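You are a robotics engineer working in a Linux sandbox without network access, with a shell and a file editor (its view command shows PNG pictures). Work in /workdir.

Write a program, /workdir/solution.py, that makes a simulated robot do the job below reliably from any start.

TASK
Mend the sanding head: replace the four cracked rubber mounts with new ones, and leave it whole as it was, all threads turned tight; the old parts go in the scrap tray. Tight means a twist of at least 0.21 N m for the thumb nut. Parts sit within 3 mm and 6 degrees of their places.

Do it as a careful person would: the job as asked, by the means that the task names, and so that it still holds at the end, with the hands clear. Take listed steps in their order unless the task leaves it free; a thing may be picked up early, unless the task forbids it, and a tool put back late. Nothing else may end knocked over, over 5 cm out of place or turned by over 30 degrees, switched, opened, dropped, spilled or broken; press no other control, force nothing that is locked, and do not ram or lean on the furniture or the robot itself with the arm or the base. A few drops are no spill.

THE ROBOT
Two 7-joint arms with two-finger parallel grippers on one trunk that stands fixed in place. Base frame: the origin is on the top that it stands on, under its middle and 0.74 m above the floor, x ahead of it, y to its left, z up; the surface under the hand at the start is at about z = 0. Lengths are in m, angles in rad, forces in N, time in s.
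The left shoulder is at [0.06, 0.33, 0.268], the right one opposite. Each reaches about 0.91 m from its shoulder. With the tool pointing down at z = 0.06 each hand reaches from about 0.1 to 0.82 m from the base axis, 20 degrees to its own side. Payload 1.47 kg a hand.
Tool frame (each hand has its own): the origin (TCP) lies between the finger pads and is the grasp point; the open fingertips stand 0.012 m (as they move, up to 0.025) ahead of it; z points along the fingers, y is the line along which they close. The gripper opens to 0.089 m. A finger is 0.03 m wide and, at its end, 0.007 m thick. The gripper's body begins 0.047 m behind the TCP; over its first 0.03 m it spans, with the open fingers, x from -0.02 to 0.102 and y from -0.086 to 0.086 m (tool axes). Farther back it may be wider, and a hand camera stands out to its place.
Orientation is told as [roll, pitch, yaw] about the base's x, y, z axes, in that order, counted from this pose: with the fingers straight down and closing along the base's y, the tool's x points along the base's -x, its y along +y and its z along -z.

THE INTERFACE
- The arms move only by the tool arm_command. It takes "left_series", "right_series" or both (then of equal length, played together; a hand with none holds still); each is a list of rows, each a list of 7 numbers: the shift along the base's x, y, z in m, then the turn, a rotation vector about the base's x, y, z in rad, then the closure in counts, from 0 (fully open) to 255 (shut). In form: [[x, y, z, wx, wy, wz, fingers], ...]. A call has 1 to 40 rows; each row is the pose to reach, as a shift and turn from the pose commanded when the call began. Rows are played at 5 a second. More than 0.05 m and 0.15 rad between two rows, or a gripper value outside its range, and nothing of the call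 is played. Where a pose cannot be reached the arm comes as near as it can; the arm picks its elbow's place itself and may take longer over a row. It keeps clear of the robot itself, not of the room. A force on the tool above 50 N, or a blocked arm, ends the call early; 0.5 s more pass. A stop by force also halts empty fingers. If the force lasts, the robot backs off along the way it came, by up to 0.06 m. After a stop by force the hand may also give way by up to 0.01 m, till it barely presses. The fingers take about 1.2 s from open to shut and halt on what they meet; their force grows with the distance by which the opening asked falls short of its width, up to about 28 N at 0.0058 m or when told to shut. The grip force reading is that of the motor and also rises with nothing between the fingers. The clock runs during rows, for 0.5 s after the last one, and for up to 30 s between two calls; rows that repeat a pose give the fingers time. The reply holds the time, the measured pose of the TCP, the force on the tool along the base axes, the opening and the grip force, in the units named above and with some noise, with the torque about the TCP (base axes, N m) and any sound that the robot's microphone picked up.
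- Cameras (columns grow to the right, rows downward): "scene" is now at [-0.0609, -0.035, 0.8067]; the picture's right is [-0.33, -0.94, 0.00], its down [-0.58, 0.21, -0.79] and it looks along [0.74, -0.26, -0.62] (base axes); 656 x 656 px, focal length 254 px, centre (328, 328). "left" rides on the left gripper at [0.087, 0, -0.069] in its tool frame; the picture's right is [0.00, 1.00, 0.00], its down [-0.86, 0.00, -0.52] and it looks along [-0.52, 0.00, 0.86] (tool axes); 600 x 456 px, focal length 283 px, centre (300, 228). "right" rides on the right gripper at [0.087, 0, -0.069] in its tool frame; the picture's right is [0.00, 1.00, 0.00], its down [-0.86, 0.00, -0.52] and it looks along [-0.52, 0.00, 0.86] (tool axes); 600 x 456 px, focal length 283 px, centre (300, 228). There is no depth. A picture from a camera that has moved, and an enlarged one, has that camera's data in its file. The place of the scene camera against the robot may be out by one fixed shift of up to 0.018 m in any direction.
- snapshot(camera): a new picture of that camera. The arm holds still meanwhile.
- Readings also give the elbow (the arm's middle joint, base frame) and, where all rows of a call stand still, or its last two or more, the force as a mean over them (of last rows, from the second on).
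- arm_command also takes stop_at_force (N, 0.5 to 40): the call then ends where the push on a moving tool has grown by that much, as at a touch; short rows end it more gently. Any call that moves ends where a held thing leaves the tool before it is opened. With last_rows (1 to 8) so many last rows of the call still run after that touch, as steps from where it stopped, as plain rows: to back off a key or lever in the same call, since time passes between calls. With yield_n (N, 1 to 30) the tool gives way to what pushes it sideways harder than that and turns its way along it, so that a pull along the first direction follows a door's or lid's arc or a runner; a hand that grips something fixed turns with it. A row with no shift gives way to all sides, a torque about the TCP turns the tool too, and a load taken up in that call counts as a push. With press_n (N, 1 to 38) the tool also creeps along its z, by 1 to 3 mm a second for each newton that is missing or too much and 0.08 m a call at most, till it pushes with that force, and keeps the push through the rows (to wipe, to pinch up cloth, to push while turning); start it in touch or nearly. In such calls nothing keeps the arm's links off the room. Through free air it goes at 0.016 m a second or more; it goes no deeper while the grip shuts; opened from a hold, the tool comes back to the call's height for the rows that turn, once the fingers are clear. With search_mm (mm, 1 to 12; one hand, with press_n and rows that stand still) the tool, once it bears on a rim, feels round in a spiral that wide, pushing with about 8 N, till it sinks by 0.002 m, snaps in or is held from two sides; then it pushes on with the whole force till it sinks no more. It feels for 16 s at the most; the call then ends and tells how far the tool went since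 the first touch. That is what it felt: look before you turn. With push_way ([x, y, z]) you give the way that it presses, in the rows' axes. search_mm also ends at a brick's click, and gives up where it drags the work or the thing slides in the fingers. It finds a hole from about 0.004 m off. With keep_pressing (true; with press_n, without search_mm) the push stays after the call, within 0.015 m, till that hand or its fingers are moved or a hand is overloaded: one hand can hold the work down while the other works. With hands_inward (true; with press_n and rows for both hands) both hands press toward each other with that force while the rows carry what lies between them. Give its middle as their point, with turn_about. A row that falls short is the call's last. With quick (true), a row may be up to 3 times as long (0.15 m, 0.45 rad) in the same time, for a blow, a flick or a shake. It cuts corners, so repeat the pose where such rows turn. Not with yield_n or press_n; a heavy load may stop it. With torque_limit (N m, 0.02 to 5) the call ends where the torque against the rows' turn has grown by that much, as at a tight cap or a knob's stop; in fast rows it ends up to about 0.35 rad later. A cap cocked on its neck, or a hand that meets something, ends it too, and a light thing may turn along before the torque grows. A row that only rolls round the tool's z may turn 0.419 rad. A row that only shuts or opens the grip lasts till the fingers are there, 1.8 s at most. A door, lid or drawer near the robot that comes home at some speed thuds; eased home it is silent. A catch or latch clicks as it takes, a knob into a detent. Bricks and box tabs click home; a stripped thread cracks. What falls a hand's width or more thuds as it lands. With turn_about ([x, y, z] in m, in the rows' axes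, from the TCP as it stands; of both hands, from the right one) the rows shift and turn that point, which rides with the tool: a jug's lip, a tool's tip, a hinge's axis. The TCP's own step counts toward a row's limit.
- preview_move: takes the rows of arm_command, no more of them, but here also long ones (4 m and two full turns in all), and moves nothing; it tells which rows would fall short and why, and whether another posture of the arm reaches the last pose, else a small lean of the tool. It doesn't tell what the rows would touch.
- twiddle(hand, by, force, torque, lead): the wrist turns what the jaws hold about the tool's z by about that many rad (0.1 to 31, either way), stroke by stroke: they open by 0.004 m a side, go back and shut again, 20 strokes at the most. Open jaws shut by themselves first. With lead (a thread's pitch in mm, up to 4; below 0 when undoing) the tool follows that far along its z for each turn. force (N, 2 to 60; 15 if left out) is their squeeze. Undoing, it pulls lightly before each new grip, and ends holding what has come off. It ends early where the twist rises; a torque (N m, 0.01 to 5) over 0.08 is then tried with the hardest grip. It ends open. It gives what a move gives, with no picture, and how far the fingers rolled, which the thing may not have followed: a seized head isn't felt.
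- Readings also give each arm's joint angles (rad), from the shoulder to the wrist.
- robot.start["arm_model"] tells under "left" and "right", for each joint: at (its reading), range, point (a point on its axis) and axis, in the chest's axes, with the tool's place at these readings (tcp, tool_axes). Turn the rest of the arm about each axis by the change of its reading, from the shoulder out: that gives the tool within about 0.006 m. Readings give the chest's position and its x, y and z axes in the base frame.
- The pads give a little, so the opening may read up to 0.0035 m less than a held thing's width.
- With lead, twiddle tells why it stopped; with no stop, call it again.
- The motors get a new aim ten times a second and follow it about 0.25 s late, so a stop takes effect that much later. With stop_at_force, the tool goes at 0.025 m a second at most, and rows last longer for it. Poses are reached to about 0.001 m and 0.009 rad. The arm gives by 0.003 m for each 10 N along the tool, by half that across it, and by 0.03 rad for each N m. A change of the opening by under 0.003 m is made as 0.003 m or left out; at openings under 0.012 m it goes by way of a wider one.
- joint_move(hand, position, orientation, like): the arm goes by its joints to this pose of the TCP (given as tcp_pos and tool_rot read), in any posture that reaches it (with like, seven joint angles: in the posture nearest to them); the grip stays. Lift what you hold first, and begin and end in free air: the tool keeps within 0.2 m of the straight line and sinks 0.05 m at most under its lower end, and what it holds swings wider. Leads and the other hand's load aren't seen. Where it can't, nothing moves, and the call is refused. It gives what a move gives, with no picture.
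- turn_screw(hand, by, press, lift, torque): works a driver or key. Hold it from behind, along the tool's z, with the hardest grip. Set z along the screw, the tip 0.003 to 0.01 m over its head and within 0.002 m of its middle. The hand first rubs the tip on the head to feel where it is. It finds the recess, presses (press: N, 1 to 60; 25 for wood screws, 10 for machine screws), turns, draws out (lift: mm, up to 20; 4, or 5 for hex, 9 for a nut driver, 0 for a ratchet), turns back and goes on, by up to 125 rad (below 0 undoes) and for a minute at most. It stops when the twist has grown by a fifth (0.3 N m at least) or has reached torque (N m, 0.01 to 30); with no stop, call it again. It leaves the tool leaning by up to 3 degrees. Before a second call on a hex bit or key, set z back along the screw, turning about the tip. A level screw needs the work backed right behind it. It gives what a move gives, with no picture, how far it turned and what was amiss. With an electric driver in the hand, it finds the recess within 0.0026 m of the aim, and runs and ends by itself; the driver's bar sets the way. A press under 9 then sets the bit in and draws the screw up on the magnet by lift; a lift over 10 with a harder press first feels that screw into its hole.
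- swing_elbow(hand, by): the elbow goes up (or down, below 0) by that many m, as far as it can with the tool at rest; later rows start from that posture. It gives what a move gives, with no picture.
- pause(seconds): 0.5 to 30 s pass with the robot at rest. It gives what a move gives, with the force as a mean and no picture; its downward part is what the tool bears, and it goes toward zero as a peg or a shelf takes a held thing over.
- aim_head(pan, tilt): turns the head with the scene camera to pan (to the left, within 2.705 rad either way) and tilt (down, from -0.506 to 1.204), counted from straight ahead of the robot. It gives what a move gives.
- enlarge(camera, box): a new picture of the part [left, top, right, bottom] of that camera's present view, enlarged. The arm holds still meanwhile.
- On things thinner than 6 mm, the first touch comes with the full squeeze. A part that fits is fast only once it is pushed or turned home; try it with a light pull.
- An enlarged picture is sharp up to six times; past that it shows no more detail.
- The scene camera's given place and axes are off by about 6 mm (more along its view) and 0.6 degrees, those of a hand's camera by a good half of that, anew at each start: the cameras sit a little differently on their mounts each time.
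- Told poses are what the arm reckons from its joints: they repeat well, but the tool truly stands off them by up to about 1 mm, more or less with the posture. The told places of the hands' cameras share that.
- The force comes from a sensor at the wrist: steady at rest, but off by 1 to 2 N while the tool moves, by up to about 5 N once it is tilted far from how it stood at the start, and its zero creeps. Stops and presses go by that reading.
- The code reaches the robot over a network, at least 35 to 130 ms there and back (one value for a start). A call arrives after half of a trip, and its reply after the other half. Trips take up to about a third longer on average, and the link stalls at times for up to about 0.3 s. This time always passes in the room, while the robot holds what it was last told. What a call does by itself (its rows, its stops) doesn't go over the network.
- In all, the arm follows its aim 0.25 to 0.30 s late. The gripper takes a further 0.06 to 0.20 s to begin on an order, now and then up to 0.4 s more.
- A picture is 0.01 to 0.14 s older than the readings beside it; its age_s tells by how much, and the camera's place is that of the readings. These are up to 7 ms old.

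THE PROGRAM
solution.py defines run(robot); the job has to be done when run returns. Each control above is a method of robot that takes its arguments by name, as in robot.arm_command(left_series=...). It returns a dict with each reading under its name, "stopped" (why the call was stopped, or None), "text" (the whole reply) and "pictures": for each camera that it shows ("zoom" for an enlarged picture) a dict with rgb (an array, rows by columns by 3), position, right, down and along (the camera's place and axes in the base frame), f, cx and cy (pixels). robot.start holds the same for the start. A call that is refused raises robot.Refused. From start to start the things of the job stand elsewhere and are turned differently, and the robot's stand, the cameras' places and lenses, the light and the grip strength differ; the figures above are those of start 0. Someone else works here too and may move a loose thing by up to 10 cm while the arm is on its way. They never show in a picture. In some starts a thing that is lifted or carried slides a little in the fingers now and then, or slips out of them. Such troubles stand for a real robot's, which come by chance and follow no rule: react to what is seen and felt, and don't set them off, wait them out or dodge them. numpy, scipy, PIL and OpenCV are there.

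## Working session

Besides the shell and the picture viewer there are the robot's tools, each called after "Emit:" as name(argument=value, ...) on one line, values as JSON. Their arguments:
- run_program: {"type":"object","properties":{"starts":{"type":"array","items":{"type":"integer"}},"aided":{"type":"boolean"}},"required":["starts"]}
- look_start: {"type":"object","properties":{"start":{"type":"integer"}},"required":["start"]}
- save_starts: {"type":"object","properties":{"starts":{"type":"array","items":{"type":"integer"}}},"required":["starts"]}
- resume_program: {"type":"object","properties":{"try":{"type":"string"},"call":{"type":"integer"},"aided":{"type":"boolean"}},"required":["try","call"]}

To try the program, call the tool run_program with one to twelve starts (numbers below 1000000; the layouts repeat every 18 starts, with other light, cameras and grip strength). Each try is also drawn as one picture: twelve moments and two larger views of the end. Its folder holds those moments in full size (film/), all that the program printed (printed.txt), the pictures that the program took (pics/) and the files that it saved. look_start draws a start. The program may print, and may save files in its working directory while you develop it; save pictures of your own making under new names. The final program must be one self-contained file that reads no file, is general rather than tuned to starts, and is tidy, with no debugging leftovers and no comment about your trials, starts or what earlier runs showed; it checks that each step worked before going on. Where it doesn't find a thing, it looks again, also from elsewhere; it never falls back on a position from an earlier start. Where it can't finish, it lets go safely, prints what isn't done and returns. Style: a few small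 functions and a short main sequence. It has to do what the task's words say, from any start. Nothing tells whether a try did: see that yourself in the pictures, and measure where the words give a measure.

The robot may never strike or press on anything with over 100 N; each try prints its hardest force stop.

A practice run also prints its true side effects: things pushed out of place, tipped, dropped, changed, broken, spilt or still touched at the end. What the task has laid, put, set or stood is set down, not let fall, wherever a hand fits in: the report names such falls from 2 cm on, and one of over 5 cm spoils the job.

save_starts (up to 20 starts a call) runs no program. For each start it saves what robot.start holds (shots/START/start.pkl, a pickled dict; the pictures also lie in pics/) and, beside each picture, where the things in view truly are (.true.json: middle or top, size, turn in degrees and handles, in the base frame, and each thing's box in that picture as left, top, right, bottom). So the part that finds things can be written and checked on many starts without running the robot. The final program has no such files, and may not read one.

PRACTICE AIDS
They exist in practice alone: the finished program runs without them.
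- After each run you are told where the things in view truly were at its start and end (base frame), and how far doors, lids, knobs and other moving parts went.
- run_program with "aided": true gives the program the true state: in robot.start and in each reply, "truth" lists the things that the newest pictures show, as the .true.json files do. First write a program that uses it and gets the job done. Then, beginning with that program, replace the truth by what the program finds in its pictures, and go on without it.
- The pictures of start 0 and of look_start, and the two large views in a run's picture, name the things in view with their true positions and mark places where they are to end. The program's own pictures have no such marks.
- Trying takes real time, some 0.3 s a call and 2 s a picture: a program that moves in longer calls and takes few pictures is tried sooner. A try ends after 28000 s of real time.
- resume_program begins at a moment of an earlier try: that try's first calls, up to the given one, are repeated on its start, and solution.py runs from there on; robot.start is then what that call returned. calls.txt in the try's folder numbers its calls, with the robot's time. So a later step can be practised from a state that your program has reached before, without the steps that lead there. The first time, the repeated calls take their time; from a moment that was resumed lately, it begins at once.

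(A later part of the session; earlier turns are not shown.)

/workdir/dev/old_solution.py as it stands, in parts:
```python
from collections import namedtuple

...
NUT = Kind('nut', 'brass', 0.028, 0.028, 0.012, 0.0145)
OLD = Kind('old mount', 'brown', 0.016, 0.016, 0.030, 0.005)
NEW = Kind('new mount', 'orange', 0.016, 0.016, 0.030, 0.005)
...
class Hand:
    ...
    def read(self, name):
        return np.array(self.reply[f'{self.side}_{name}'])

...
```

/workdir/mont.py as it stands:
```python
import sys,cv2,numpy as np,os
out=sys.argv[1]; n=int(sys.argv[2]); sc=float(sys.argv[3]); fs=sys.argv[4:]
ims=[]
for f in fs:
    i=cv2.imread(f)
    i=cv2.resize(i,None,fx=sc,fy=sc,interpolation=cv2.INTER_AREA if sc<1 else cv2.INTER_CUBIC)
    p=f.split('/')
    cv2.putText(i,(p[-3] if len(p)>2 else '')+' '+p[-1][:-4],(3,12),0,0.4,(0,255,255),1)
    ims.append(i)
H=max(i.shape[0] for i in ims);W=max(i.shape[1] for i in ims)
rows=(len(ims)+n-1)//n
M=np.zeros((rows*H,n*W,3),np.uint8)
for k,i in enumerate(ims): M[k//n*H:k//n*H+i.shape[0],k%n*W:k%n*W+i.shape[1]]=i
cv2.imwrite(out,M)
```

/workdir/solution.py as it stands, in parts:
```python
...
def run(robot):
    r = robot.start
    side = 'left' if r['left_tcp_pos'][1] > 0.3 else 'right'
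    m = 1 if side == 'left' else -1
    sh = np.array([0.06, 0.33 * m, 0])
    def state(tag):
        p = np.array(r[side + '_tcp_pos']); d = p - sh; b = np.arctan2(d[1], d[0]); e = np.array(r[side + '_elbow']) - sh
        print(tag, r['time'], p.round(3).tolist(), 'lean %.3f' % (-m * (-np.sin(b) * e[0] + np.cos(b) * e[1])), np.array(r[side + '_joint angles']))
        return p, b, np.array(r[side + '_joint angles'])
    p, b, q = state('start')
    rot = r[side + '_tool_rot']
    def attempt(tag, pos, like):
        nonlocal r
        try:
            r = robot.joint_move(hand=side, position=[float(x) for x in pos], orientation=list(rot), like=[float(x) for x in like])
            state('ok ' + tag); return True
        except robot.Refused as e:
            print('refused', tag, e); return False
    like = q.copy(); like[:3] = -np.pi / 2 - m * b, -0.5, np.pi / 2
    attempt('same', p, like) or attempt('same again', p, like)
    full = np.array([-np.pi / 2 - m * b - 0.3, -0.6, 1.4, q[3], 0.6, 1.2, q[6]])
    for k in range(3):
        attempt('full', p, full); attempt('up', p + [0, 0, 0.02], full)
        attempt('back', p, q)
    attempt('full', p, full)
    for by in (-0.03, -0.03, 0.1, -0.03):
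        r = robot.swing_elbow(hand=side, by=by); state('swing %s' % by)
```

Emit:
resume_program(try="013_start8", call=25)

```text
start 8: the program ran to its end; ended at 47 s after 16 calls; force stops 0; side effects: orbit pad is still touched; picture: runs/014_start8/film.png
truly, at the start (base frame, m): new rubber mount middle [0.378, -0.437, 0.028], turned -36.0 degrees; new rubber mount middle [0.404, -0.401, 0.028], turned -36.0 degrees; new rubber mount middle [0.431, -0.364, 0.028], turned -36.0 degrees; new rubber mount middle [0.457, -0.328, 0.028], turned -36.0 degrees; pad plate middle [0.541, -0.449, 0.109], turned -45.0 degrees; sanding pad middle [0.541, -0.449, 0.124], turned -45.0 degrees; cracked rubber mount middle [0.484, -0.418, 0.092], turned -45.0 degrees; cracked rubber mount middle [0.572, -0.506, 0.092], turned -45.0 degrees; scrap tray top [0.46, -0.563, 0.004], turned -124.0 degrees; spares block middle [0.401, -0.371, 0.008], turned -36.0 degrees; scrap tray middle [0.46, -0.563, 0.015], turned -124.0 degrees; leaflet middle [0.699, -0.292, 0.133], turned -48.0 degrees
truly, at the end (base frame, m): new rubber mount middle [0.378, -0.437, 0.028], turned -36.0 degrees; new rubber mount middle [0.431, -0.364, 0.028], turned -36.0 degrees; new rubber mount middle [0.457, -0.328, 0.028], turned -36.0 degrees; pad plate middle [0.541, -0.449, 0.109], turned -45.0 degrees; sanding pad middle [0.541, -0.448, 0.175], turned -45.0 degrees; scrap tray top [0.46, -0.563, 0.004], turned -124.0 degrees; scrap tray middle [0.46, -0.563, 0.015], turned -124.0 degrees; leaflet middle [0.699, -0.292, 0.133], turned -48.0 degrees; spares block middle [0.401, -0.371, 0.008], turned -36.0 degrees; walnut panel middle [0.767, -0.682, 0.047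], turned -45.0 degrees; walnut panel middle [0.732, -0.718, 0.047], turned -45.0 degrees; walnut panel middle [0.838, -0.612, 0.047], turned -45.0 degrees; panel rack middle [0.785, -0.665, 0.012], turned -45.0 degrees; cross bar middle [0.694, -0.769, 0.015], turned -45.0 degrees; cross bar middle [0.658, -0.806, 0.015], turned -45.0 degrees
start 39.3 [0.54, -0.447, 0.19] lean -0.040 [-1.12  0.19  0.93  2.01 -0.18  1.02  0.68]
refused same it found no way there; nothing moved
refused same again it found no way there; nothing moved
refused full it found no way there; nothing moved
refused up it found no way there; nothing moved
ok back 40.3 [0.54, -0.447, 0.19] lean -0.040 [-1.12  0.19  0.93  2.01 -0.18  1.02  0.68]
refused full it found no way there; nothing moved
refused up it found no way there; nothing moved
ok back 41.2 [0.54, -0.447, 0.19] lean -0.040 [-1.12  0.19  0.93  2.01 -0.18  1.02  0.68]
refused full it found no way there; nothing moved
refused up it found no way there; nothing moved
ok back 42.1 [0.54, -0.447, 0.19] lean -0.040 [-1.12  0.19  0.93  2.01 -0.18  1.02  0.68]
refused full it found no way there; nothing moved
swing -0.03 43.4 [0.54, -0.447, 0.191] lean -0.117 [-1.48  0.47  1.39  1.99 -0.51  1.12  0.92]
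swing -0.03 44.5 [0.539, -0.447, 0.19] lean -0.161 [-1.51  0.67  1.52  1.97 -0.71  1.23  1.06]
swing 0.1 46.0 [0.539, -0.447, 0.19] lean -0.037 [-1.07  0.18  0.87  2.01 -0.16  1.02  0.66]
swing -0.03 47.3 [0.539, -0.447, 0.19] lean -0.117 [-1.48  0.47  1.39  1.99 -0.52  1.13  0.92]
```

Emit:
resume_program(try="013_start9", call=56)

```text
start 9: the program ran to its end; ended at 291 s after 16 calls; force stops 0; side effects: platen washer is still touched; picture: runs/015_start9/film.png
truly, at the start (base frame, m): new rubber mount middle [0.494, 0.241, 0.028], turned 46.0 degrees; new rubber mount middle [0.462, 0.273, 0.028], turned 46.0 degrees; new rubber mount middle [0.429, 0.304, 0.028], turned 46.0 degrees; new rubber mount middle [0.397, 0.335, 0.028], turned 46.0 degrees; pad plate middle [0.484, 0.435, 0.109], turned 45.0 degrees; sanding pad middle [0.484, 0.435, 0.124], turned 45.0 degrees; cracked rubber mount middle [0.453, 0.378, 0.092], turned 45.0 degrees; cracked rubber mount middle [0.428, 0.404, 0.092], turned 45.0 degrees; cracked rubber mount middle [0.515, 0.492, 0.092], turned 45.0 degrees; scrap tray top [0.589, 0.58, 0.004], turned 54.0 degrees; leaflet middle [0.333, 0.609, 0.133], turned 42.0 degrees; spares block middle [0.431, 0.274, 0.008], turned 46.0 degrees; scrap tray middle [0.589, 0.58, 0.015], turned 54.0 degrees
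truly, at the end (base frame, m): new rubber mount middle [0.494, 0.242, 0.028], turned 46.0 degrees; new rubber mount middle [0.462, 0.273, 0.028], turned 46.0 degrees; new rubber mount middle [0.429, 0.304, 0.028], turned 46.0 degrees; new rubber mount middle [0.397, 0.335, 0.028], turned 46.0 degrees; pad plate middle [0.484, 0.435, 0.109], turned 45.0 degrees; thick washer middle [0.486, 0.434, 0.168], turned 45.0 degrees; thumb nut middle [0.581, 0.296, 0.006], turned 45.0 degrees; sanding pad middle [0.333, 0.212, 0.019], turned 176.0 degrees; cracked rubber mount middle [0.453, 0.378, 0.092], turned 45.0 degrees; cracked rubber mount middle [0.428, 0.404, 0.092], turned 45.0 degrees; cracked rubber mount middle [0.515, 0.492, 0.092], turned 45.0 degrees; scrap tray top [0.589, 0.58, 0.004], turned 54.0 degrees; spares block middle [0.432, 0.274, 0.008], turned 46.0 degrees; leaflet middle [0.333, 0.609, 0.133], turned 42.0 degrees; scrap tray middle [0.589, 0.58, 0.015], turned 54.0 degrees; walnut panel middle [0.718, 0.661, 0.047], turned 45.0 degrees
start 282.2 [0.486, 0.434, 0.19] lean -0.137 [-1.85  0.51  1.75  2.19 -0.56  1.12  0.98]
refused same it found no way there; nothing moved
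refused same again it found no way there; nothing moved
refused full it found no way there; nothing moved
refused up it found no way there; nothing moved
ok back 283.7 [0.486, 0.435, 0.19] lean -0.137 [-1.85  0.51  1.75  2.19 -0.56  1.12  0.98]
refused full it found no way there; nothing moved
refused up it found no way there; nothing moved
ok back 284.9 [0.486, 0.435, 0.19] lean -0.137 [-1.85  0.51  1.75  2.19 -0.56  1.12  0.98]
refused full it found no way there; nothing moved
refused up it found no way there; nothing moved
ok back 286.1 [0.486, 0.435, 0.19] lean -0.137 [-1.85  0.51  1.75  2.19 -0.56  1.12  0.98]
refused full it found no way there; nothing moved
swing -0.03 287.4 [0.486, 0.435, 0.19] lean -0.181 [-1.78  0.7   1.75  2.17 -0.74  1.23  1.11]
swing -0.03 288.5 [0.486, 0.435, 0.19] lean -0.211 [-1.72  0.87  1.78  2.15 -0.87  1.35  1.21]
swing 0.1 290.1 [0.486, 0.434, 0.19] lean -0.052 [-2.1   0.19  1.9   2.22 -0.22  1.    0.72]
swing -0.03 291.4 [0.486, 0.435, 0.19] lean -0.131 [-1.85  0.49  1.75  2.19 -0.54  1.11  0.97]
```

```bash
cd /workdir; python3 - <<'E'
import cv2,glob,numpy as np
ims=[]
for s in (0,5,8,11,17,1,2,3,6,7,9,15):
    i=cv2.imread(f'runs/013_start{s}/map.png'); cv2.putText(i,str(s),(5,20),0,0.7,(0,255,255),2); ims.append(i)
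cv2.imwrite('/tmp/m.png',np.vstack([np.hstack(ims[k:k+4]) for k in (0,4,8)]))
E
grep -h "^park" runs/013_start{8,17,6,15}/log.txt | cut -c1-150
```

```text
park plate (np.float64(0.02512110179336806), np.float64(0.023999999999999966)) [ 0.18  -0.09  -0.131] 90.0
park nut (np.float64(0.01991881512876676), np.float64(0.03267334330696335)) [-0.135 -0.195 -0.129] 90.0
park washer (np.float64(0.029925186568318662), np.float64(0.031048606548111243)) [-0.3   -0.03  -0.135] 180.0
park pad (np.float64(0.023237072807179637), np.float64(0.036000000000000004)) [-0.435 -0.015 -0.107] 180.0
park plate (np.float64(0.025266303871594637), np.float64(0.030697033900896023)) [ 0.015 -0.18  -0.131] 180.0
park nut (np.float64(0.03146093428180395), np.float64(0.028999999999999998)) [ 0.165  0.09  -0.129] 90.0
park washer (np.float64(0.03244760698491179), np.float64(0.027999999999999924)) [-0.015 -0.105 -0.135] 90.0
park pad (np.float64(0.026249999999999996), np.float64(0.06714916744397884)) [-0.375  0.    -0.107] 180.0
park plate (np.float64(0.026488434151269738), np.float64(0.028999999999999956)) [ 0.165  0.09  -0.131] 90.0
park nut (np.float64(0.0357736858495563), np.float64(0.03493436815123857)) [-0.045 -0.165 -0.129] 180.0
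park washer (np.float64(0.022460934281803888), np.float64(0.019999999999999934)) [-0.165  0.09  -0.135] 90.0
park pad (np.float64(0.02623500599520479), np.float64(0.04068947904467887)) [-0.375 -0.015 -0.107] 180.0
park plate (np.float64(0.017088308901107407), np.float64(0.03865795667762216)) [-0.555  0.06  -0.131] 180.0
park nut (np.float64(0.03464250075817108), np.float64(0.03960704410965192)) [ 0.    -0.165 -0.129] 180.0
park washer (np.float64(0.032500907843810926), np.float64(0.027999999999999952)) [ 0.    -0.105 -0.135] 90.0
park pad (np.float64(0.0001506407550259715), np.float64(0.018525699964735326)) [-0.6   -0.075 -0.107] 270.0
```

View /tmp/m.png

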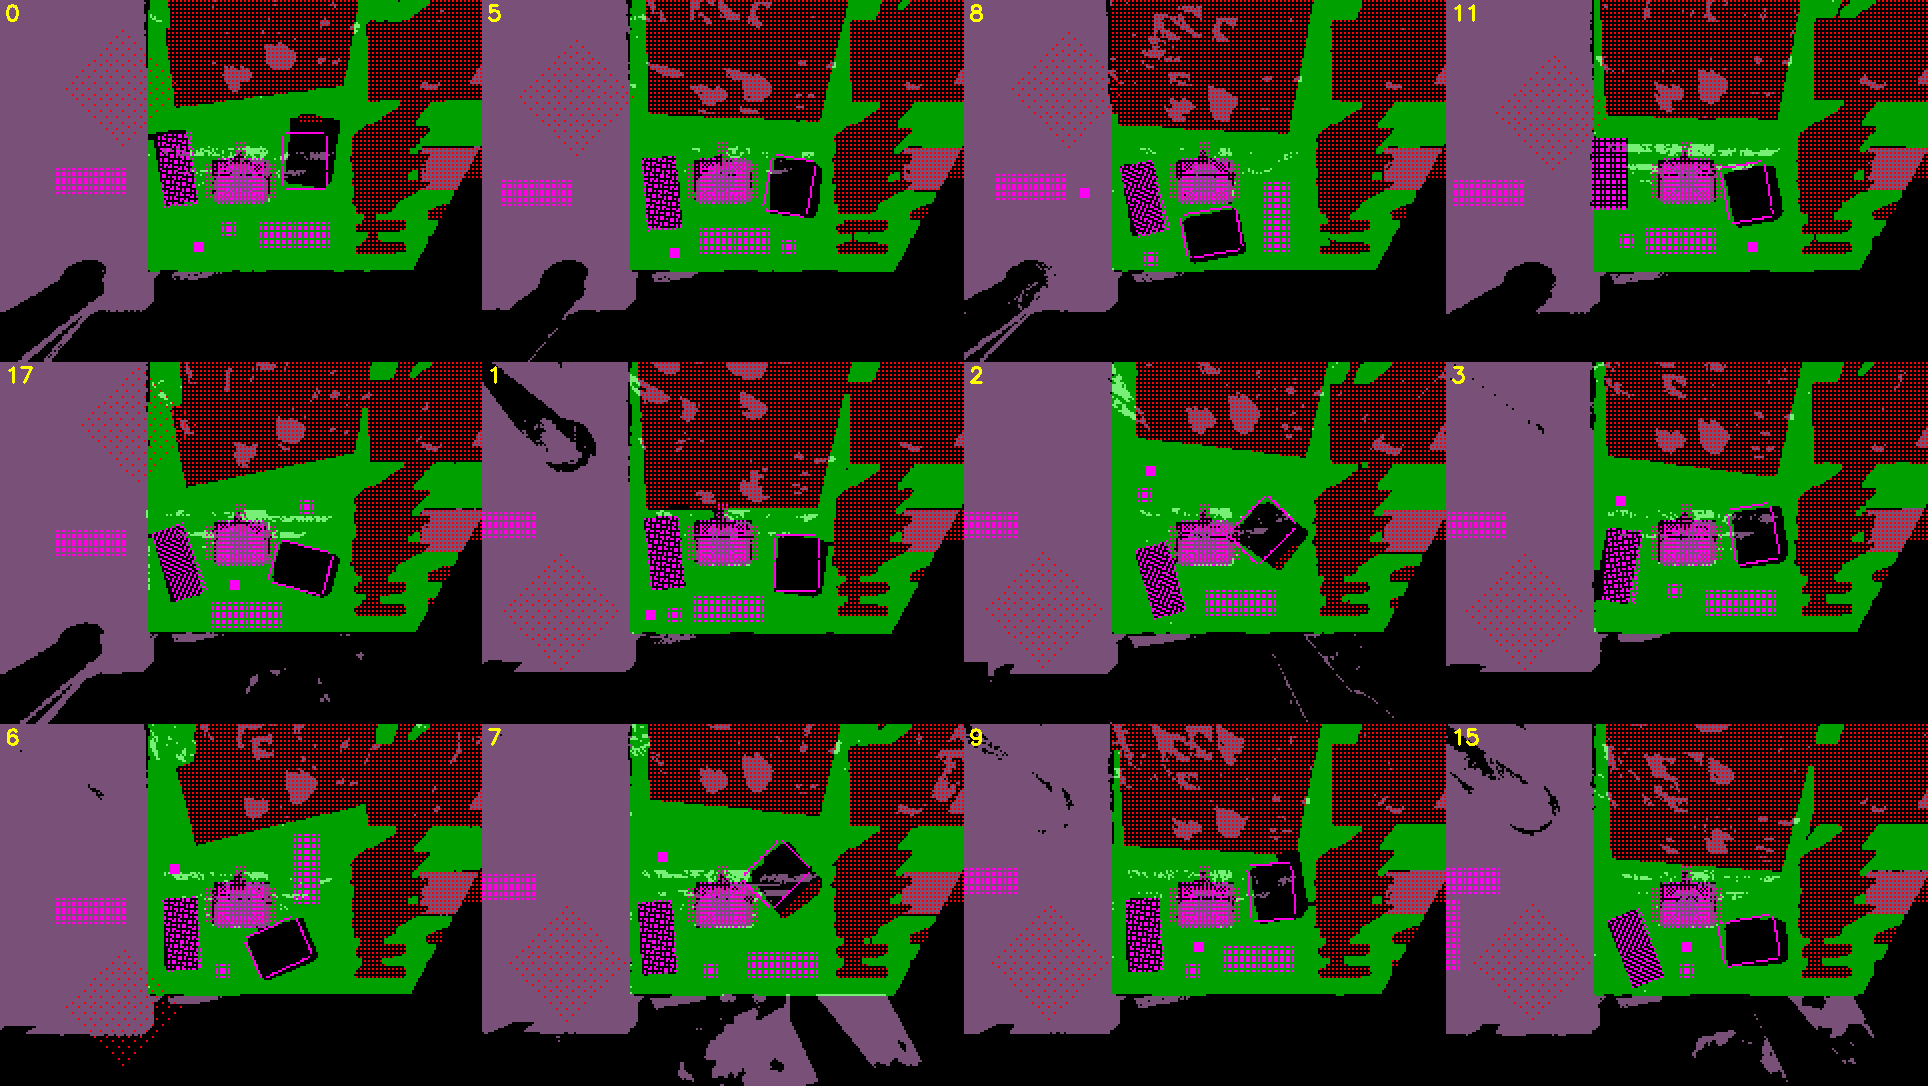

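```bash
cd /workdir; grep -h "search_mm\|press_n" runs/01[0-3]*/log.txt | sed 's/.*{/{/' | sed 's/[0-9]\+\.[0-9]\+/#/g' | sort | uniq -c | sort -rn | cut -c1-420 | head; echo; grep -h "twiddle" runs/013_start{0,17}/log.txt | sed 's/ r=[^]]*]//; s/ q=[^]]*]//' | cut -c1-420; grep -A12 "^insert pad" runs/013_start17/log.txt | cut -c1-300 | head -8; grep -h "heard" runs/013*/log.txt | grep -o "heard: [a-z ,]*" | sort | uniq -c
```

```text
     11 {'press_n': 8, 'search_mm': 4} ['the right tool went since the first touch: [#, #, -#]', 'stopped in row 2 (right hand): it sank and bears again, or is held from two sides; the commanded pose is now the measured one']
      4 {'press_n': 8, 'search_mm': 4} ['the right tool went since the first touch: [-#, #, -#]', 'stopped in row 2 (right hand): it sank and bears again, or is held from two sides; the commanded pose is now the measured one']
      3 {'press_n': 25} ['heard: snap']
      1 {'press_n': 8, 'search_mm': 4} ['the right tool went since the first touch: [-#, -#, -#]', 'stopped in row 2 (right hand): it sank and bears again, or is held from two sides; the commanded pose is now the measured one']
      1 {'press_n': 8, 'search_mm': 4} ['the right tool went since the first touch: [-#, #, -#]']
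      1 {'press_n': 8, 'search_mm': 4} ['the right tool went since the first touch: [-#, #, #]']
      1 {'press_n': 8, 'search_mm': 4} ['the right tool went since the first touch: [-#, #, #]', 'stopped in row 2 (right hand): it sank and bears again, or is held from two sides; the commanded pose is now the measured one']
      1 {'press_n': 8, 'search_mm': 4} ['the right tool went since the first touch: [#, -#, -#]', 'stopped in row 2 (right hand): it sank and bears again, or is held from two sides; the commanded pose is now the measured one']
      1 {'press_n': 8, 'search_mm': 4} ['the right tool went since the first touch: [#, #, #]']
      1 {'press_n': 8, 'search_mm': 4} ['the right tool went since the first touch: [#, #, #]', 'stopped in row 2 (right hand): it sank and bears again, or is held from two sides; the commanded pose is now the measured one']

  40 twiddle t=138.7 p=[ 0.5053 -0.4147  0.1502] F=[-0.2 -0.1 -0.3] w=0.0421 {'by': -25, 'lead': -1.25} ['fingers rolled: -15.9', 'strokes: 7']
  41 twiddle t=213.3 p=[ 0.5052 -0.4147  0.1535] F=[-0.6  0.1 -0.5] w=0.0421 {'by': -25, 'lead': -1.25} ['fingers rolled: -15.708', 'strokes: 6']
  42 twiddle t=258.8 p=[ 0.5053 -0.4144  0.1601] F=[-0.6 -0.3 -0.6] w=0.0281 {'by': -25, 'lead': -1.25} ['fingers rolled: -9.425', 'strokes: 4', 'stopped: it has come off its thread and is still held']
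  279 twiddle t=668.7 p=[ 0.5055 -0.4148  0.155 ] F=[-0.3 -0.7 -0.8] w=0.0413 {'by': 25, 'lead': 1.25, 'torque': 0.3} ['fingers rolled: 18.675', 'strokes: 7']
  280 twiddle t=730.0 p=[ 0.5051 -0.4145  0.1525] F=[-0.4 -0.8 -1.1] w=0.0413 {'by': 25, 'lead': 1.25, 'torque': 0.3} ['fingers rolled: 15.533', 'strokes: 6']
  281 twiddle t=775.4 p=[ 0.5049 -0.4144  0.152 ] F=[-0.5 -0.5 -1. ] w=0.0416 {'by': 25, 'lead': 1.25, 'torque': 0.3} ['fingers rolled: 6.754', 'strokes: 5', 'stopped: the twist at the wrist rose to the torque asked for']
  38 twiddle t=124.8 p=[ 0.5053 -0.4134  0.15  ] F=[ 0.1  0.5 -0.5] w=0.0419 {'by': -25, 'lead': -1.25} ['fingers rolled: -15.882', 'strokes: 6']
  39 twiddle t=200.2 p=[ 0.5055 -0.4133  0.1526] F=[ 0.1  0.  -0.2] w=0.0419 {'by': -25, 'lead': -1.25} ['fingers rolled: -15.708', 'strokes: 6']
  40 twiddle t=245.8 p=[ 0.5053 -0.4128  0.1598] F=[ 0.2 -0.3 -1. ] w=0.0282 {'by': -25, 'lead': -1.25} ['fingers rolled: -9.425', 'strokes: 4', 'stopped: it has come off its thread and is still held']
  281 twiddle t=658.8 p=[ 0.5065 -0.4134  0.154 ] F=[ 0.2  0.6 -0.4] w=0.0419 {'by': 25, 'lead': 1.25, 'torque': 0.3} ['fingers rolled: 18.675', 'strokes: 7']
  282 twiddle t=720.6 p=[ 0.5061 -0.4139  0.15  ] F=[ 0.5  0.7 -0.9] w=0.0419 {'by': 25, 'lead': 1.25, 'torque': 0.3} ['fingers rolled: 15.533', 'strokes: 6']
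  283 twiddle t=777.4 p=[ 0.506  -0.4131  0.1465] F=[ 0.6  0.6 -0.5] w=0.0422 {'by': 25, 'lead': 1.25, 'torque': 0.3} ['fingers rolled: 9.896', 'strokes: 6', 'stopped: the twist at the wrist rose to the torque asked for']
insert pad short 0.006900000000000017
  303 arm_com t=808.4 p=[ 0.5067 -0.4121  0.1458] r=[0.    0.001 2.36 ] F=[-11.5   3.3  23.8] w=0.0579 q=[-0.4   0.06  0.22  2.23 -0.02  0.86  0.61] {'press_n': 25} 
      T sanding p [0.508, -0.414, 0.131] y-45.0 t0
pressed 0.006800000000000028
  304 arm_com t=809.8 p=[ 0.5063 -0.412   0.1458] r=[0.    0.001 2.36 ] F=[ 0.6  0.6 -0.7] w=0.0723 q=[-0.4   0.05  0.22  2.23 -0.02  0.86  0.61]  
  305 arm_com t=810.8 p=[ 0.5054 -0.4117  0.163 ] r=[-0.002  0.003  2.36 ] F=[ 0.9  0.2 -0.7] w=0.0723 q=[-0.39  0.02  0.22  2.21 -0.01  0.9   0.61]  
  306 arm_com t=811.6 p=[ 0.5057 -0.4118  0.1894] r=[ 0.    -0.004  2.361] F=[ 0.6  0.6 -1.1] w=0.0723 q=[-0.39 -0.01  0.21  2.17  0.    0.99  0.6 ]  
  307 joint_m t=813.8 p=[ 0.5058 -0.4111  0.1895] r=[0.002 0.    2.361] F=[ 0.8  0.7 -0.6] w=0.0723 q=[-1.68 -0.13  1.47  2.17  0.15  0.99  0.49]  
     12 heard: pop
      2 heard: snap
      3 heard: thud
```

```bash
cd /workdir; R=runs/013_start0/pics; python3 mont.py /tmp/m.png 4 0.7 $R/161_right.png $R/170_right.png $R/172_zoom.png $R/183_zoom.png $R/253_zoom.png $R/265_zoom.png $R/271_zoom.png $R/273_zoom.png $R/292_zoom.png $R/294_zoom.png $R/305_zoom.png $R/318_zoom.png
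```

```text
(no output)
```

View /tmp/m.png

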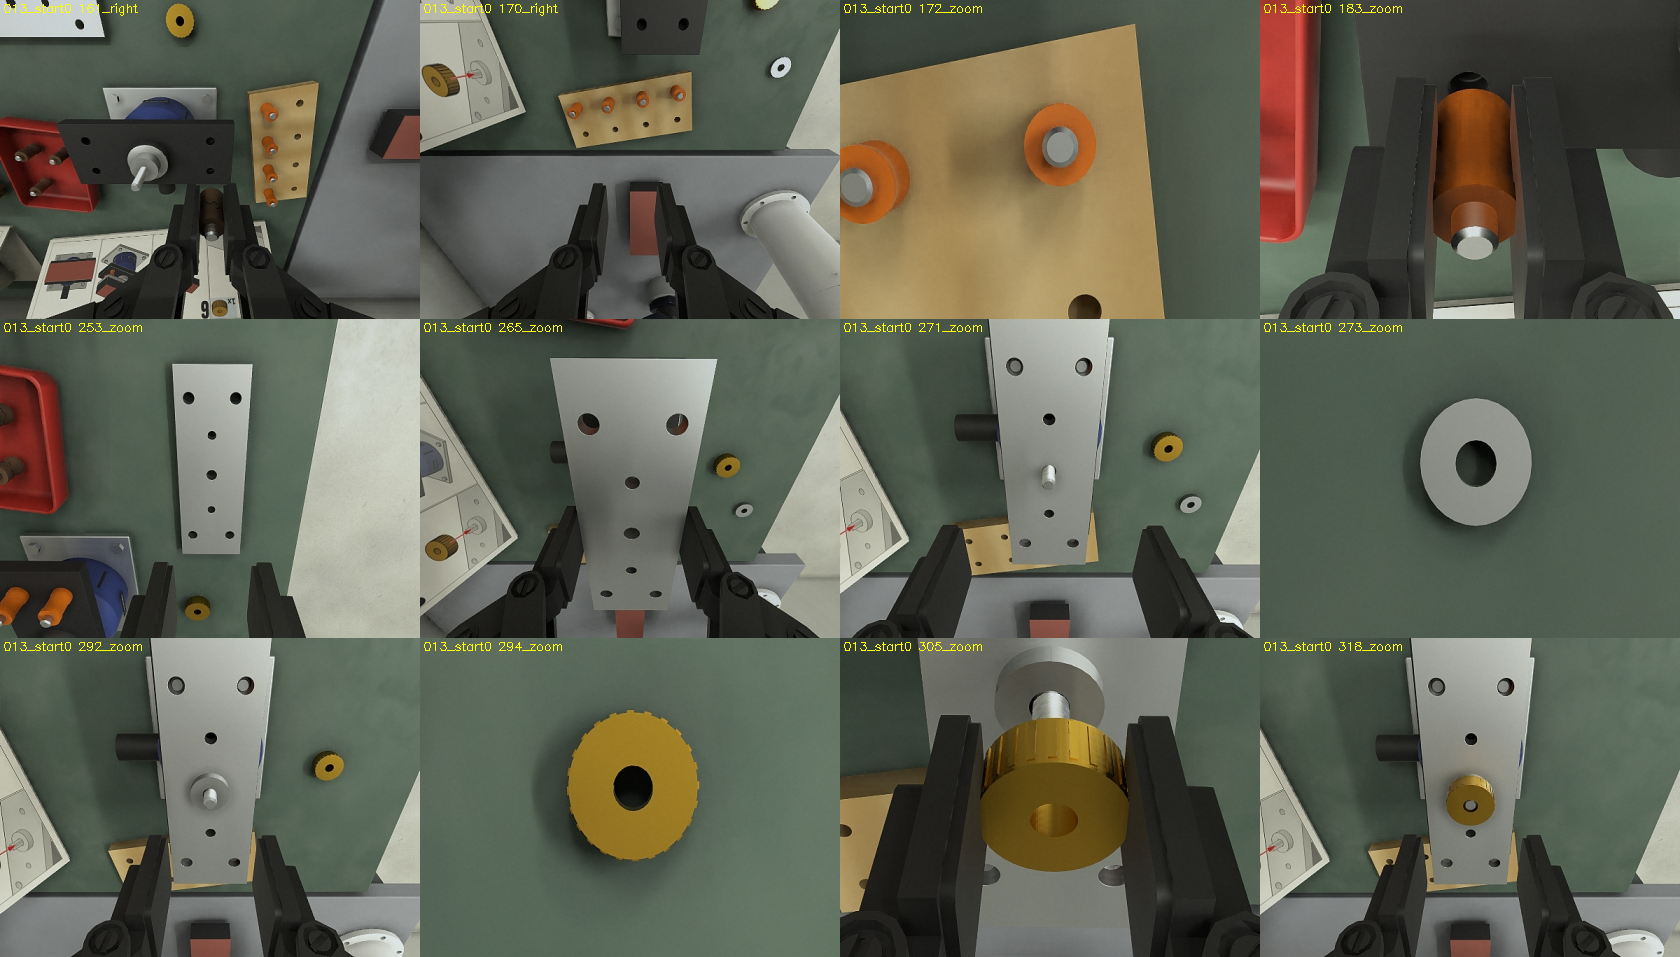

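```bash
cd /workdir; for f in runs/01[0-3]*/log.txt; do grep -h -B1 -A2 "search_mm" $f | grep -v "^      T" | grep -B1 -A1 "touch: \[[^]]*\]'\]$" | sed 's/ r=[^]]*]//; s/ q=[^]]*]//' | cut -c1-200; done; grep -h "^insert pad\|^pressed\|^insert nut" runs/01[0-3]*/log.txt | cut -c1-26 | tr '\n' ';'; echo; grep -h -B2 "^LOST" runs/01[0-3]*/log.txt | sed 's/ q=[^]]*]//' | cut -c1-330 | head -8; cat runs/013_start0/pics/273_zoom.json | tr -d ' \n' | cut -c1-400; echo; cat runs/013_start0/pics/170_right.json | tr -d ' \n' | cut -c1-400; cat slides.py | head -30
```

```text
insert plate short 0.01200000000000001
  244 arm_com t=633.0 p=[ 0.5056 -0.4144  0.1265] F=[1.4 0.7 4.6] w=0.058 {'press_n': 8, 'search_mm': 4} ['the right tool went since the first touch: [-0.0002, 0.0007, -0.0003]']
searched 0.0
insert new mount short 0.0040000000000000036
  203 arm_com t=493.6 p=[ 0.5377 -0.4671  0.1086] F=[ -2.7 -11.2   6.7] w=0.0154 {'press_n': 8, 'search_mm': 4} ['the right tool went since the first touch: [0.0005, 0.0014, 0.0]']
searched -0.0003999999999999976
insert plate short 0.004899999999999988
  243 arm_com t=592.9 p=[ 0.5043 -0.4141  0.1272] F=[1.4 0.1 3.6] w=0.0581 {'press_n': 8, 'search_mm': 4} ['the right tool went since the first touch: [-0.0002, 0.0006, 0.0007]']
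searched 0.0007000000000000062
insert nut short 0.0071999;insert pad short 0.0052000;pressed -0.001599999999999;insert nut short 0.0110999;insert pad short 0.0005000;pressed -0.000899999999999;insert nut short 0.0109999;insert pad short 0.0069000;pressed 0.0068000000000000;insert nut short 0.0078999;insert pad short 0.0052000;pressed -0.000699999999999;
  213 arm_com t=494.2 p=[0.4067 0.3323 0.0766] r=[-0.005 -0.002 -2.36 ] F=[ 0.2 -0.4  0.7] w=0.0067  ['hardest press of base, trunk or arm so far: 134 N', 'stops so far: 2']
      T new rubbe [0.402, 0.335, 0.038] y47.0 t21; spares bl [0.433, 0.277, 0.008] y47.0 t0
LOST new mount
{"position":[0.3198,-0.4646,0.2591],"right":[-0.7102,-0.7041,0.0002],"down":[-0.6036,0.6089,0.5147],"along":[-0.3624,0.3653,-0.8574],"f":1449.4,"cx":297.4,"cy":1009.3,"age_s":0.05}

{"position":[0.4717,-0.3457,0.2893],"right":[-0.7129,-0.7012,-0.0025],"down":[-0.6015,0.6097,0.5163],"along":[-0.3606,0.3696,-0.8564],"f":282.9,"cx":300.0,"cy":228.0,"age_s":0.042}
import re,sys,numpy as np,glob
np.set_printoptions(precision=0,suppress=True,linewidth=200)
for run in sys.argv[1:]:
    print('==',run); p=None; prev=None; w=1
    for l in open(run+'/log.txt'):
        m=re.search(r'^\s+(\d+) .* p=\[([^\]]*)\] r=\[([^\]]*)\].* w=(\S+)',l)
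        if m:
            n=m.group(1); p=np.array(m.group(2).split(),float); r=np.array(m.group(3).split(),float); w0=w; w=float(m.group(4))
            if abs(w-w0)>0.002: prev=None
            if 'saf' in l or 'stop_at' in l or 'press' in l or 'twiddle' in l: prev=None
        elif l.startswith('      T') and p is not None and min(abs(w-x) for x in (0.0153,0.024,0.028,0.058))<0.0011:
            for t in l[8:].split('; '):
                mm=re.match(r'(.*) (\[.*\]) y(\S+) t(\S+)',t); c=np.array(eval(mm.group(2))); d=c-p
                if np.linalg.norm(d[:2])<0.012 and -0.026<d[2]<0:
                    x=np.array([d[0]*np.cos(r[2])+d[1]*np.sin(r[2]),-d[0]*np.sin(r[2])+d[1]*np.cos(r[2]),d[2]])*1e3
                    cur=(mm.group(1),d*1e3,int(mm.group(4)),x)
                    if prev and prev[0]==cur[0] and (abs(cur[1][2]-prev[1][2])>1.8 or abs(cur[2]-prev[2])>2 or min(np.linalg.norm(cur[1][:2]-prev[1][:2]),np.linalg.norm(cur[3][:2]-prev[3][:2]))>2.2): print(n,cur[0],prev[3],prev[2],'->',cur[3],cur[2])
                    prev=cur
        elif l.startswith(('LOST','MOVED','FOUND')): print(n,l.strip()[:150])
```

```bash
cd /workdir; cp dev/main.py dev/main_v1.py; cat > dev/main.py <<'E'
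"""Replaces the four rubber mounts of a sanding head, working with one arm and its hand camera.

Places on the bench are told in the frame of the head: u along the pad and away from the robot, v to its left.
The yaw of a hand is the direction in which its camera looks; the fingers close across it.
"""
from collections import namedtuple

import cv2
import numpy as np
from scipy.optimize import least_squares
from scipy.spatial.transform import Rotation

# log(red / green) and log(blue / green), less those of the green bench
PALETTE = dict(bench=(0, 0), grey=(0.125, 0.15), pale=(0.14, 0.06), salmon=(0.62, 0.0), red=(1.05, -0.03),
               wood=(0.35, -0.33), orange=(0.85, -1.1), brass=(0.3, -0.9), brown=(0.45, -0.25))

# grip: height of the tool point over the top face; seat: height of that face in the whole head
Kind = namedtuple('Kind', 'name colour length width height grip seat')
PAD = Kind('pad', 'salmon', 0.174, 0.058, 0.034, -0.002, 0.141)
NUT = Kind('nut', 'brass', 0.028, 0.028, 0.012, 0.0145, 0.132)
WASHER = Kind('washer', 'grey pale', 0.024, 0.024, 0.006, 0.0203, 0.120)
PLATE = Kind('plate', 'grey pale', 0.170, 0.058, 0.010, 0.0125, 0.114)
OLD = Kind('old mount', 'brown', 0.016, 0.016, 0.030, 0.005, 0.104)
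NEW = Kind('new mount', 'orange', 0.016, 0.016, 0.030, 0.005, 0.104)
TRAY = Kind('tray', 'red', 0.140, 0.110, 0.030, 0, None)
BLOCK = Kind('block', 'wood', 0.176, 0.080, 0.016, 0, None)
MOUNT_HOLES = [(0.062, 0.018), (-0.062, 0.018), (0.062, -0.018), (-0.062, -0.018)]
SCRAP_SPOTS = [(0.03, 0.02), (0.03, -0.02), (-0.03, 0.02), (-0.03, -0.02)]
CARRIER_TOP, SPINDLE_TOP, STUD, TRAY_FLOOR = 0.080, 0.131, 0.006, 0.004
THREAD_PITCH, NUT_TWIST = 1.25, 0.3

BENCH_VIEWS = [(0.12, -0.12, 0.5), (-0.16, -0.1, 0.5), (-0.18, -0.04, 1)]  # u, v, yaw in half turns
TRAVEL_Z, FINGERTIP, NEAR = 0.19, 0.025, 0.43
UP, FLAT = np.array([0, 0, 1.0]), np.array([1.0, 1.0, 0])


class Unfinished(Exception):
    pass


class Lost(Unfinished):
    pass


def turned(points, yaw):
    cos, sin = np.cos(yaw), np.sin(yaw)
    return np.asarray(points) @ [[cos, sin, 0], [-sin, cos, 0], [0, 0, 1]]


def wrapped(angle, period=2 * np.pi):
    return (angle + period / 2) % period - period / 2


def apart(a, b):
    return np.linalg.norm((a - b)[..., :2], axis=-1)


def lattice(half_x, half_y, step):
    xs, ys = (np.linspace(-half, half, 2 * int(round(half / step)) + 1) for half in (half_x, half_y))
    return np.stack(np.meshgrid(xs, ys, [0.0], indexing='ij'), -1)[:, :, 0]


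class Thing:
    """A part or a place for one, told by the middle of its top face."""

    def __init__(self, kind, top, yaw=0.0, loose=True):
        self.kind, self.top, self.yaw, self.loose = kind, np.array(top, float), yaw, loose
        self.round = kind.length == kind.width

    def point(self, local):
        return self.top + turned(local, self.yaw)

    def local(self, points):
        return turned(points - self.top, -self.yaw)

    def covers(self, points, margin=0.0):
        return (abs(self.local(points)[..., :2]) < np.array([self.kind.length, self.kind.width]) / 2 + margin).all(-1)

    def move_to(self, place):
        self.top, self.yaw, self.loose = place.top.copy(), place.yaw, place.loose


# ---------------------------------------------------------------- seeing

def chroma(rgb):
    logs = np.log(cv2.GaussianBlur(rgb.astype('f4'), (0, 0), 1.0) + 4)
    return logs[..., [0, 2]] - logs[..., 1:2], logs[..., 1]


def bench_tint(rgb):
    """The colour of the bench, which serves as this camera's white balance; None if it is out of view."""
    tint, light = chroma(rgb)
    green = (tint.sum(2) < -0.18) & (abs(tint[..., 0] - tint[..., 1]) < 0.4) & (light > np.log(35))
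    return np.median(tint[green], 0) if green.mean() > 0.005 else None


def camera_frame(picture):
    return np.array([picture[key] for key in ('position', 'right', 'down', 'along')])


class View:
    """A picture sorted into the colours of the palette, with the place and axes of its camera."""

    def __init__(self, picture, white, frame, fix=np.zeros(6)):
        self.f, self.centre, self.frame = picture['f'], np.array([picture['cx'], picture['cy']]) - 0.5, frame
        tint, self.light = chroma(picture['rgb'])
        self.label = np.argmin([((tint - white - colour) ** 2).sum(2) for colour in PALETTE.values()], 0).astype('i2')
        self.label[self.light < np.log(30)] = -1
        self.correct(fix)

    def correct(self, fix):
        self.origin = self.frame[0] + fix[:3] @ self.frame[1:]
        self.axes = Rotation.from_rotvec(fix[3:]).as_matrix() @ self.frame[1:]

    def pixel(self, points):
        rays = (points - self.origin) @ self.axes.T
        return rays[..., :2] / np.maximum(rays[..., 2:], 1e-3) * self.f + self.centre

    def place(self, pixels, z):
        rays = np.c_[(pixels - self.centre) / self.f, np.ones(len(pixels))] @ self.axes
        return self.origin + rays * (z - self.origin[2]) / rays[:, 2:]

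    def sample(self, image, points):
        return cv2.remap(image.astype('f4'), self.pixel(points).astype('f4'), None, cv2.INTER_LINEAR)

    def shows(self, colour, points):
        return self.sample(np.isin(self.label, [list(PALETTE).index(name) for name in colour.split()]), points)

    def hide(self, thing):
        outline = thing.point(rim(thing)[0] + 0.005 * rim(thing)[1])
        pixels = self.pixel(np.vstack([outline, outline - thing.kind.height * UP]))
        cv2.fillConvexPoly(self.label, cv2.convexHull(np.clip(pixels, -5000, 5000).astype('i4')), -1)


def rim(thing):
    """Points on the edge of the top face and their outward normals, in the thing's own frame."""
    half = np.array([thing.kind.length, thing.kind.width, 0]) / 2
    if thing.round:
        normals = np.array([turned([1, 0, 0], angle) for angle in np.radians(np.arange(0, 360, 7.5))])
        return normals * half, normals
    normals = np.repeat([[1, 0, 0], [0, 1, 0], [-1, 0, 0], [0, -1, 0]], 24, 0)
    return (normals + turned(normals, np.pi / 2) * np.tile(np.linspace(-0.85, 0.85, 24), 4)[:, None]) * half, normals


def stencil(kind, yaw, step):
    border = kind.width / 6
    half = step * np.ceil((np.hypot(kind.length, kind.width) / 2 + border) / step)
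    x, y, _ = np.moveaxis(abs(turned(lattice(half, half, step), -yaw)), -1, 0)
    beyond = np.hypot(x, y) - kind.width / 2 if kind.length == kind.width else \
        np.maximum(x - kind.length / 2, y - kind.width / 2)
    inside, around = beyond < 0, (beyond >= 0) & (beyond < border)
    return (inside / inside.sum() - around / around.sum()).astype('f4')


def match(views, thing, reach, allowed=lambda points: True):
    """The best likeness of the thing within reach of its place, and how like it is, up to 1."""
    kind, step = thing.kind, thing.kind.width / 14
    points = thing.top + lattice(reach + kind.length * 0.7, reach + kind.length * 0.7, step)
    mask = np.max([view.shows(kind.colour, points) for view in views], 0)
    near = (apart(points, thing.top) <= reach) & allowed(points)
    yaws = thing.yaw + np.radians([0] if thing.round else np.arange(-90, 90, 5))
    scores = np.array([cv2.filter2D(mask, -1, stencil(kind, yaw, step)) * near for yaw in yaws])
    turn, i, j = np.unravel_index(scores.argmax(), scores.shape)
    return Thing(kind, points[i, j], yaws[turn]), scores.max()


def edges(view, thing, reach):
    points, normals = rim(thing)
    lines = thing.point(points[:, None] + normals[:, None] * np.linspace(-reach, reach, 31)[:, None])
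    inside = view.shows(thing.kind.colour, lines)
    seen = view.sample(np.ones_like(view.light), lines).min(1) > 0.99
    good = seen & (inside[:, :4].mean(1) > 0.9) & (inside[:, -4:].mean(1) < 0.1)
    offsets = (inside.sum(1, keepdims=True) - 15.5) / 15 * reach
    return view.pixel(thing.point(points + normals * offsets))[good], points[good], normals[good]


def fit(views, thing, reaches, fix=None):
    """Moves the thing onto its edges in the views, and with fix the camera too. Tells the share that agrees."""
    def misfit(x):
        trial = Thing(thing.kind, [x[0], x[1], thing.top[2]], x[2])
        for view in views if fix is not None else []:
            view.correct(x[4:])
        gaps = [((trial.local(view.place(pixels, trial.top[2])) - points) * normals).sum(1) - x[3]
                for view, (pixels, points, normals) in zip(views, found)]
        return np.concatenate(gaps + [[x[3], (x[2] - thing.yaw) * thing.round]])

    x = np.r_[thing.top[:2], thing.yaw, 0, [] if fix is None else fix]
    for reach in reaches:
        found = [edges(view, thing, reach) for view in views]
        x = least_squares(misfit, x, loss='soft_l1', f_scale=2e-4, max_nfev=100).x
        thing.top[:2], thing.yaw = x[:2], x[2]
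    if fix is not None:
        fix[:] = x[4:]
    return (abs(misfit(x)[:-2]) < 7e-4).sum() / len(views) / len(rim(thing)[0])


# ---------------------------------------------------------------- moving

class Hand:
    def __init__(self, robot, side):
        self.robot, self.side, self.mirror = robot, side, 1 if side == 'left' else -1
        self.shoulder = np.array([0.06, 0.33 * self.mirror, 0])
        self.closure, self.held, self.white, self.fix = 0.0, None, None, np.zeros(6)
        self.note(robot.start)
        self.lens = robot.start['pictures'][side]
        frame = camera_frame(self.lens)
        frame[0] -= self.position
        self.camera = Rotation.from_euler('xyz', self.angles).inv().apply(frame)

    def read(self, name):
        return np.array(self.reply[f'{self.side}_{name}'])

    def note(self, reply, trust=1.0):
        """Keeps track of the commanded pose, drawn toward the measured one, and of the thing in the fingers."""
        self.reply = reply
        position, angles = self.read('tcp_pos'), self.read('tool_rot')
        if trust < 1 and not reply['stopped'] and np.linalg.norm(position - self.position) < 0.004:
            self.position = self.position + trust * (position - self.position)
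            self.angles = self.angles + trust * wrapped(angles - self.angles)
        else:
            expected = self.bearing(position) + np.pi + self.mirror * self.read('joint angles')[6]
            angles[2] = expected + wrapped(angles[2] - expected)
            self.position, self.angles = position, angles
        if self.held and abs(self.read('width') - self.held.kind.width) > 0.005:
            lost, self.held = self.held, None
            raise Lost(f'the {lost.kind.name} is not in the fingers')
        return reply['text']

    def bearing(self, position):
        return np.arctan2(*(position - self.shoulder)[1::-1])

    def wrist_turn(self, position, yaw):
        return wrapped(yaw - self.bearing(position) - np.pi)

    def play(self, rows, trust=0.3, **options):
        series = [[*map(float, row), self.closure] for row in rows]
        return self.note(self.robot.arm_command(**{self.side + '_series': series}, **options), trust)

    def go(self, position, yaw=None, step=0.035, **options):
        """A straight move with the fingers down. False if something stopped it."""
        position = np.array(position, float)
        yaw = self.angles[2] if yaw is None else self.bearing(position) + np.pi + self.wrist_turn(position, yaw)
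        for _ in range(4):
            shift, turn = position - self.position, [0, 0, yaw] - self.angles
            count = int(max(1, np.ceil(np.linalg.norm(shift) / step), np.ceil(np.linalg.norm(turn) / 0.14)))
            shares = np.arange(1, min(count, 22) + 1)[:, None] / count
            turns = Rotation.from_euler('xyz', self.angles + shares * turn) * Rotation.from_euler('xyz', self.angles).inv()
            self.position, self.angles = self.position + shares[-1] * shift, self.angles + shares[-1] * turn
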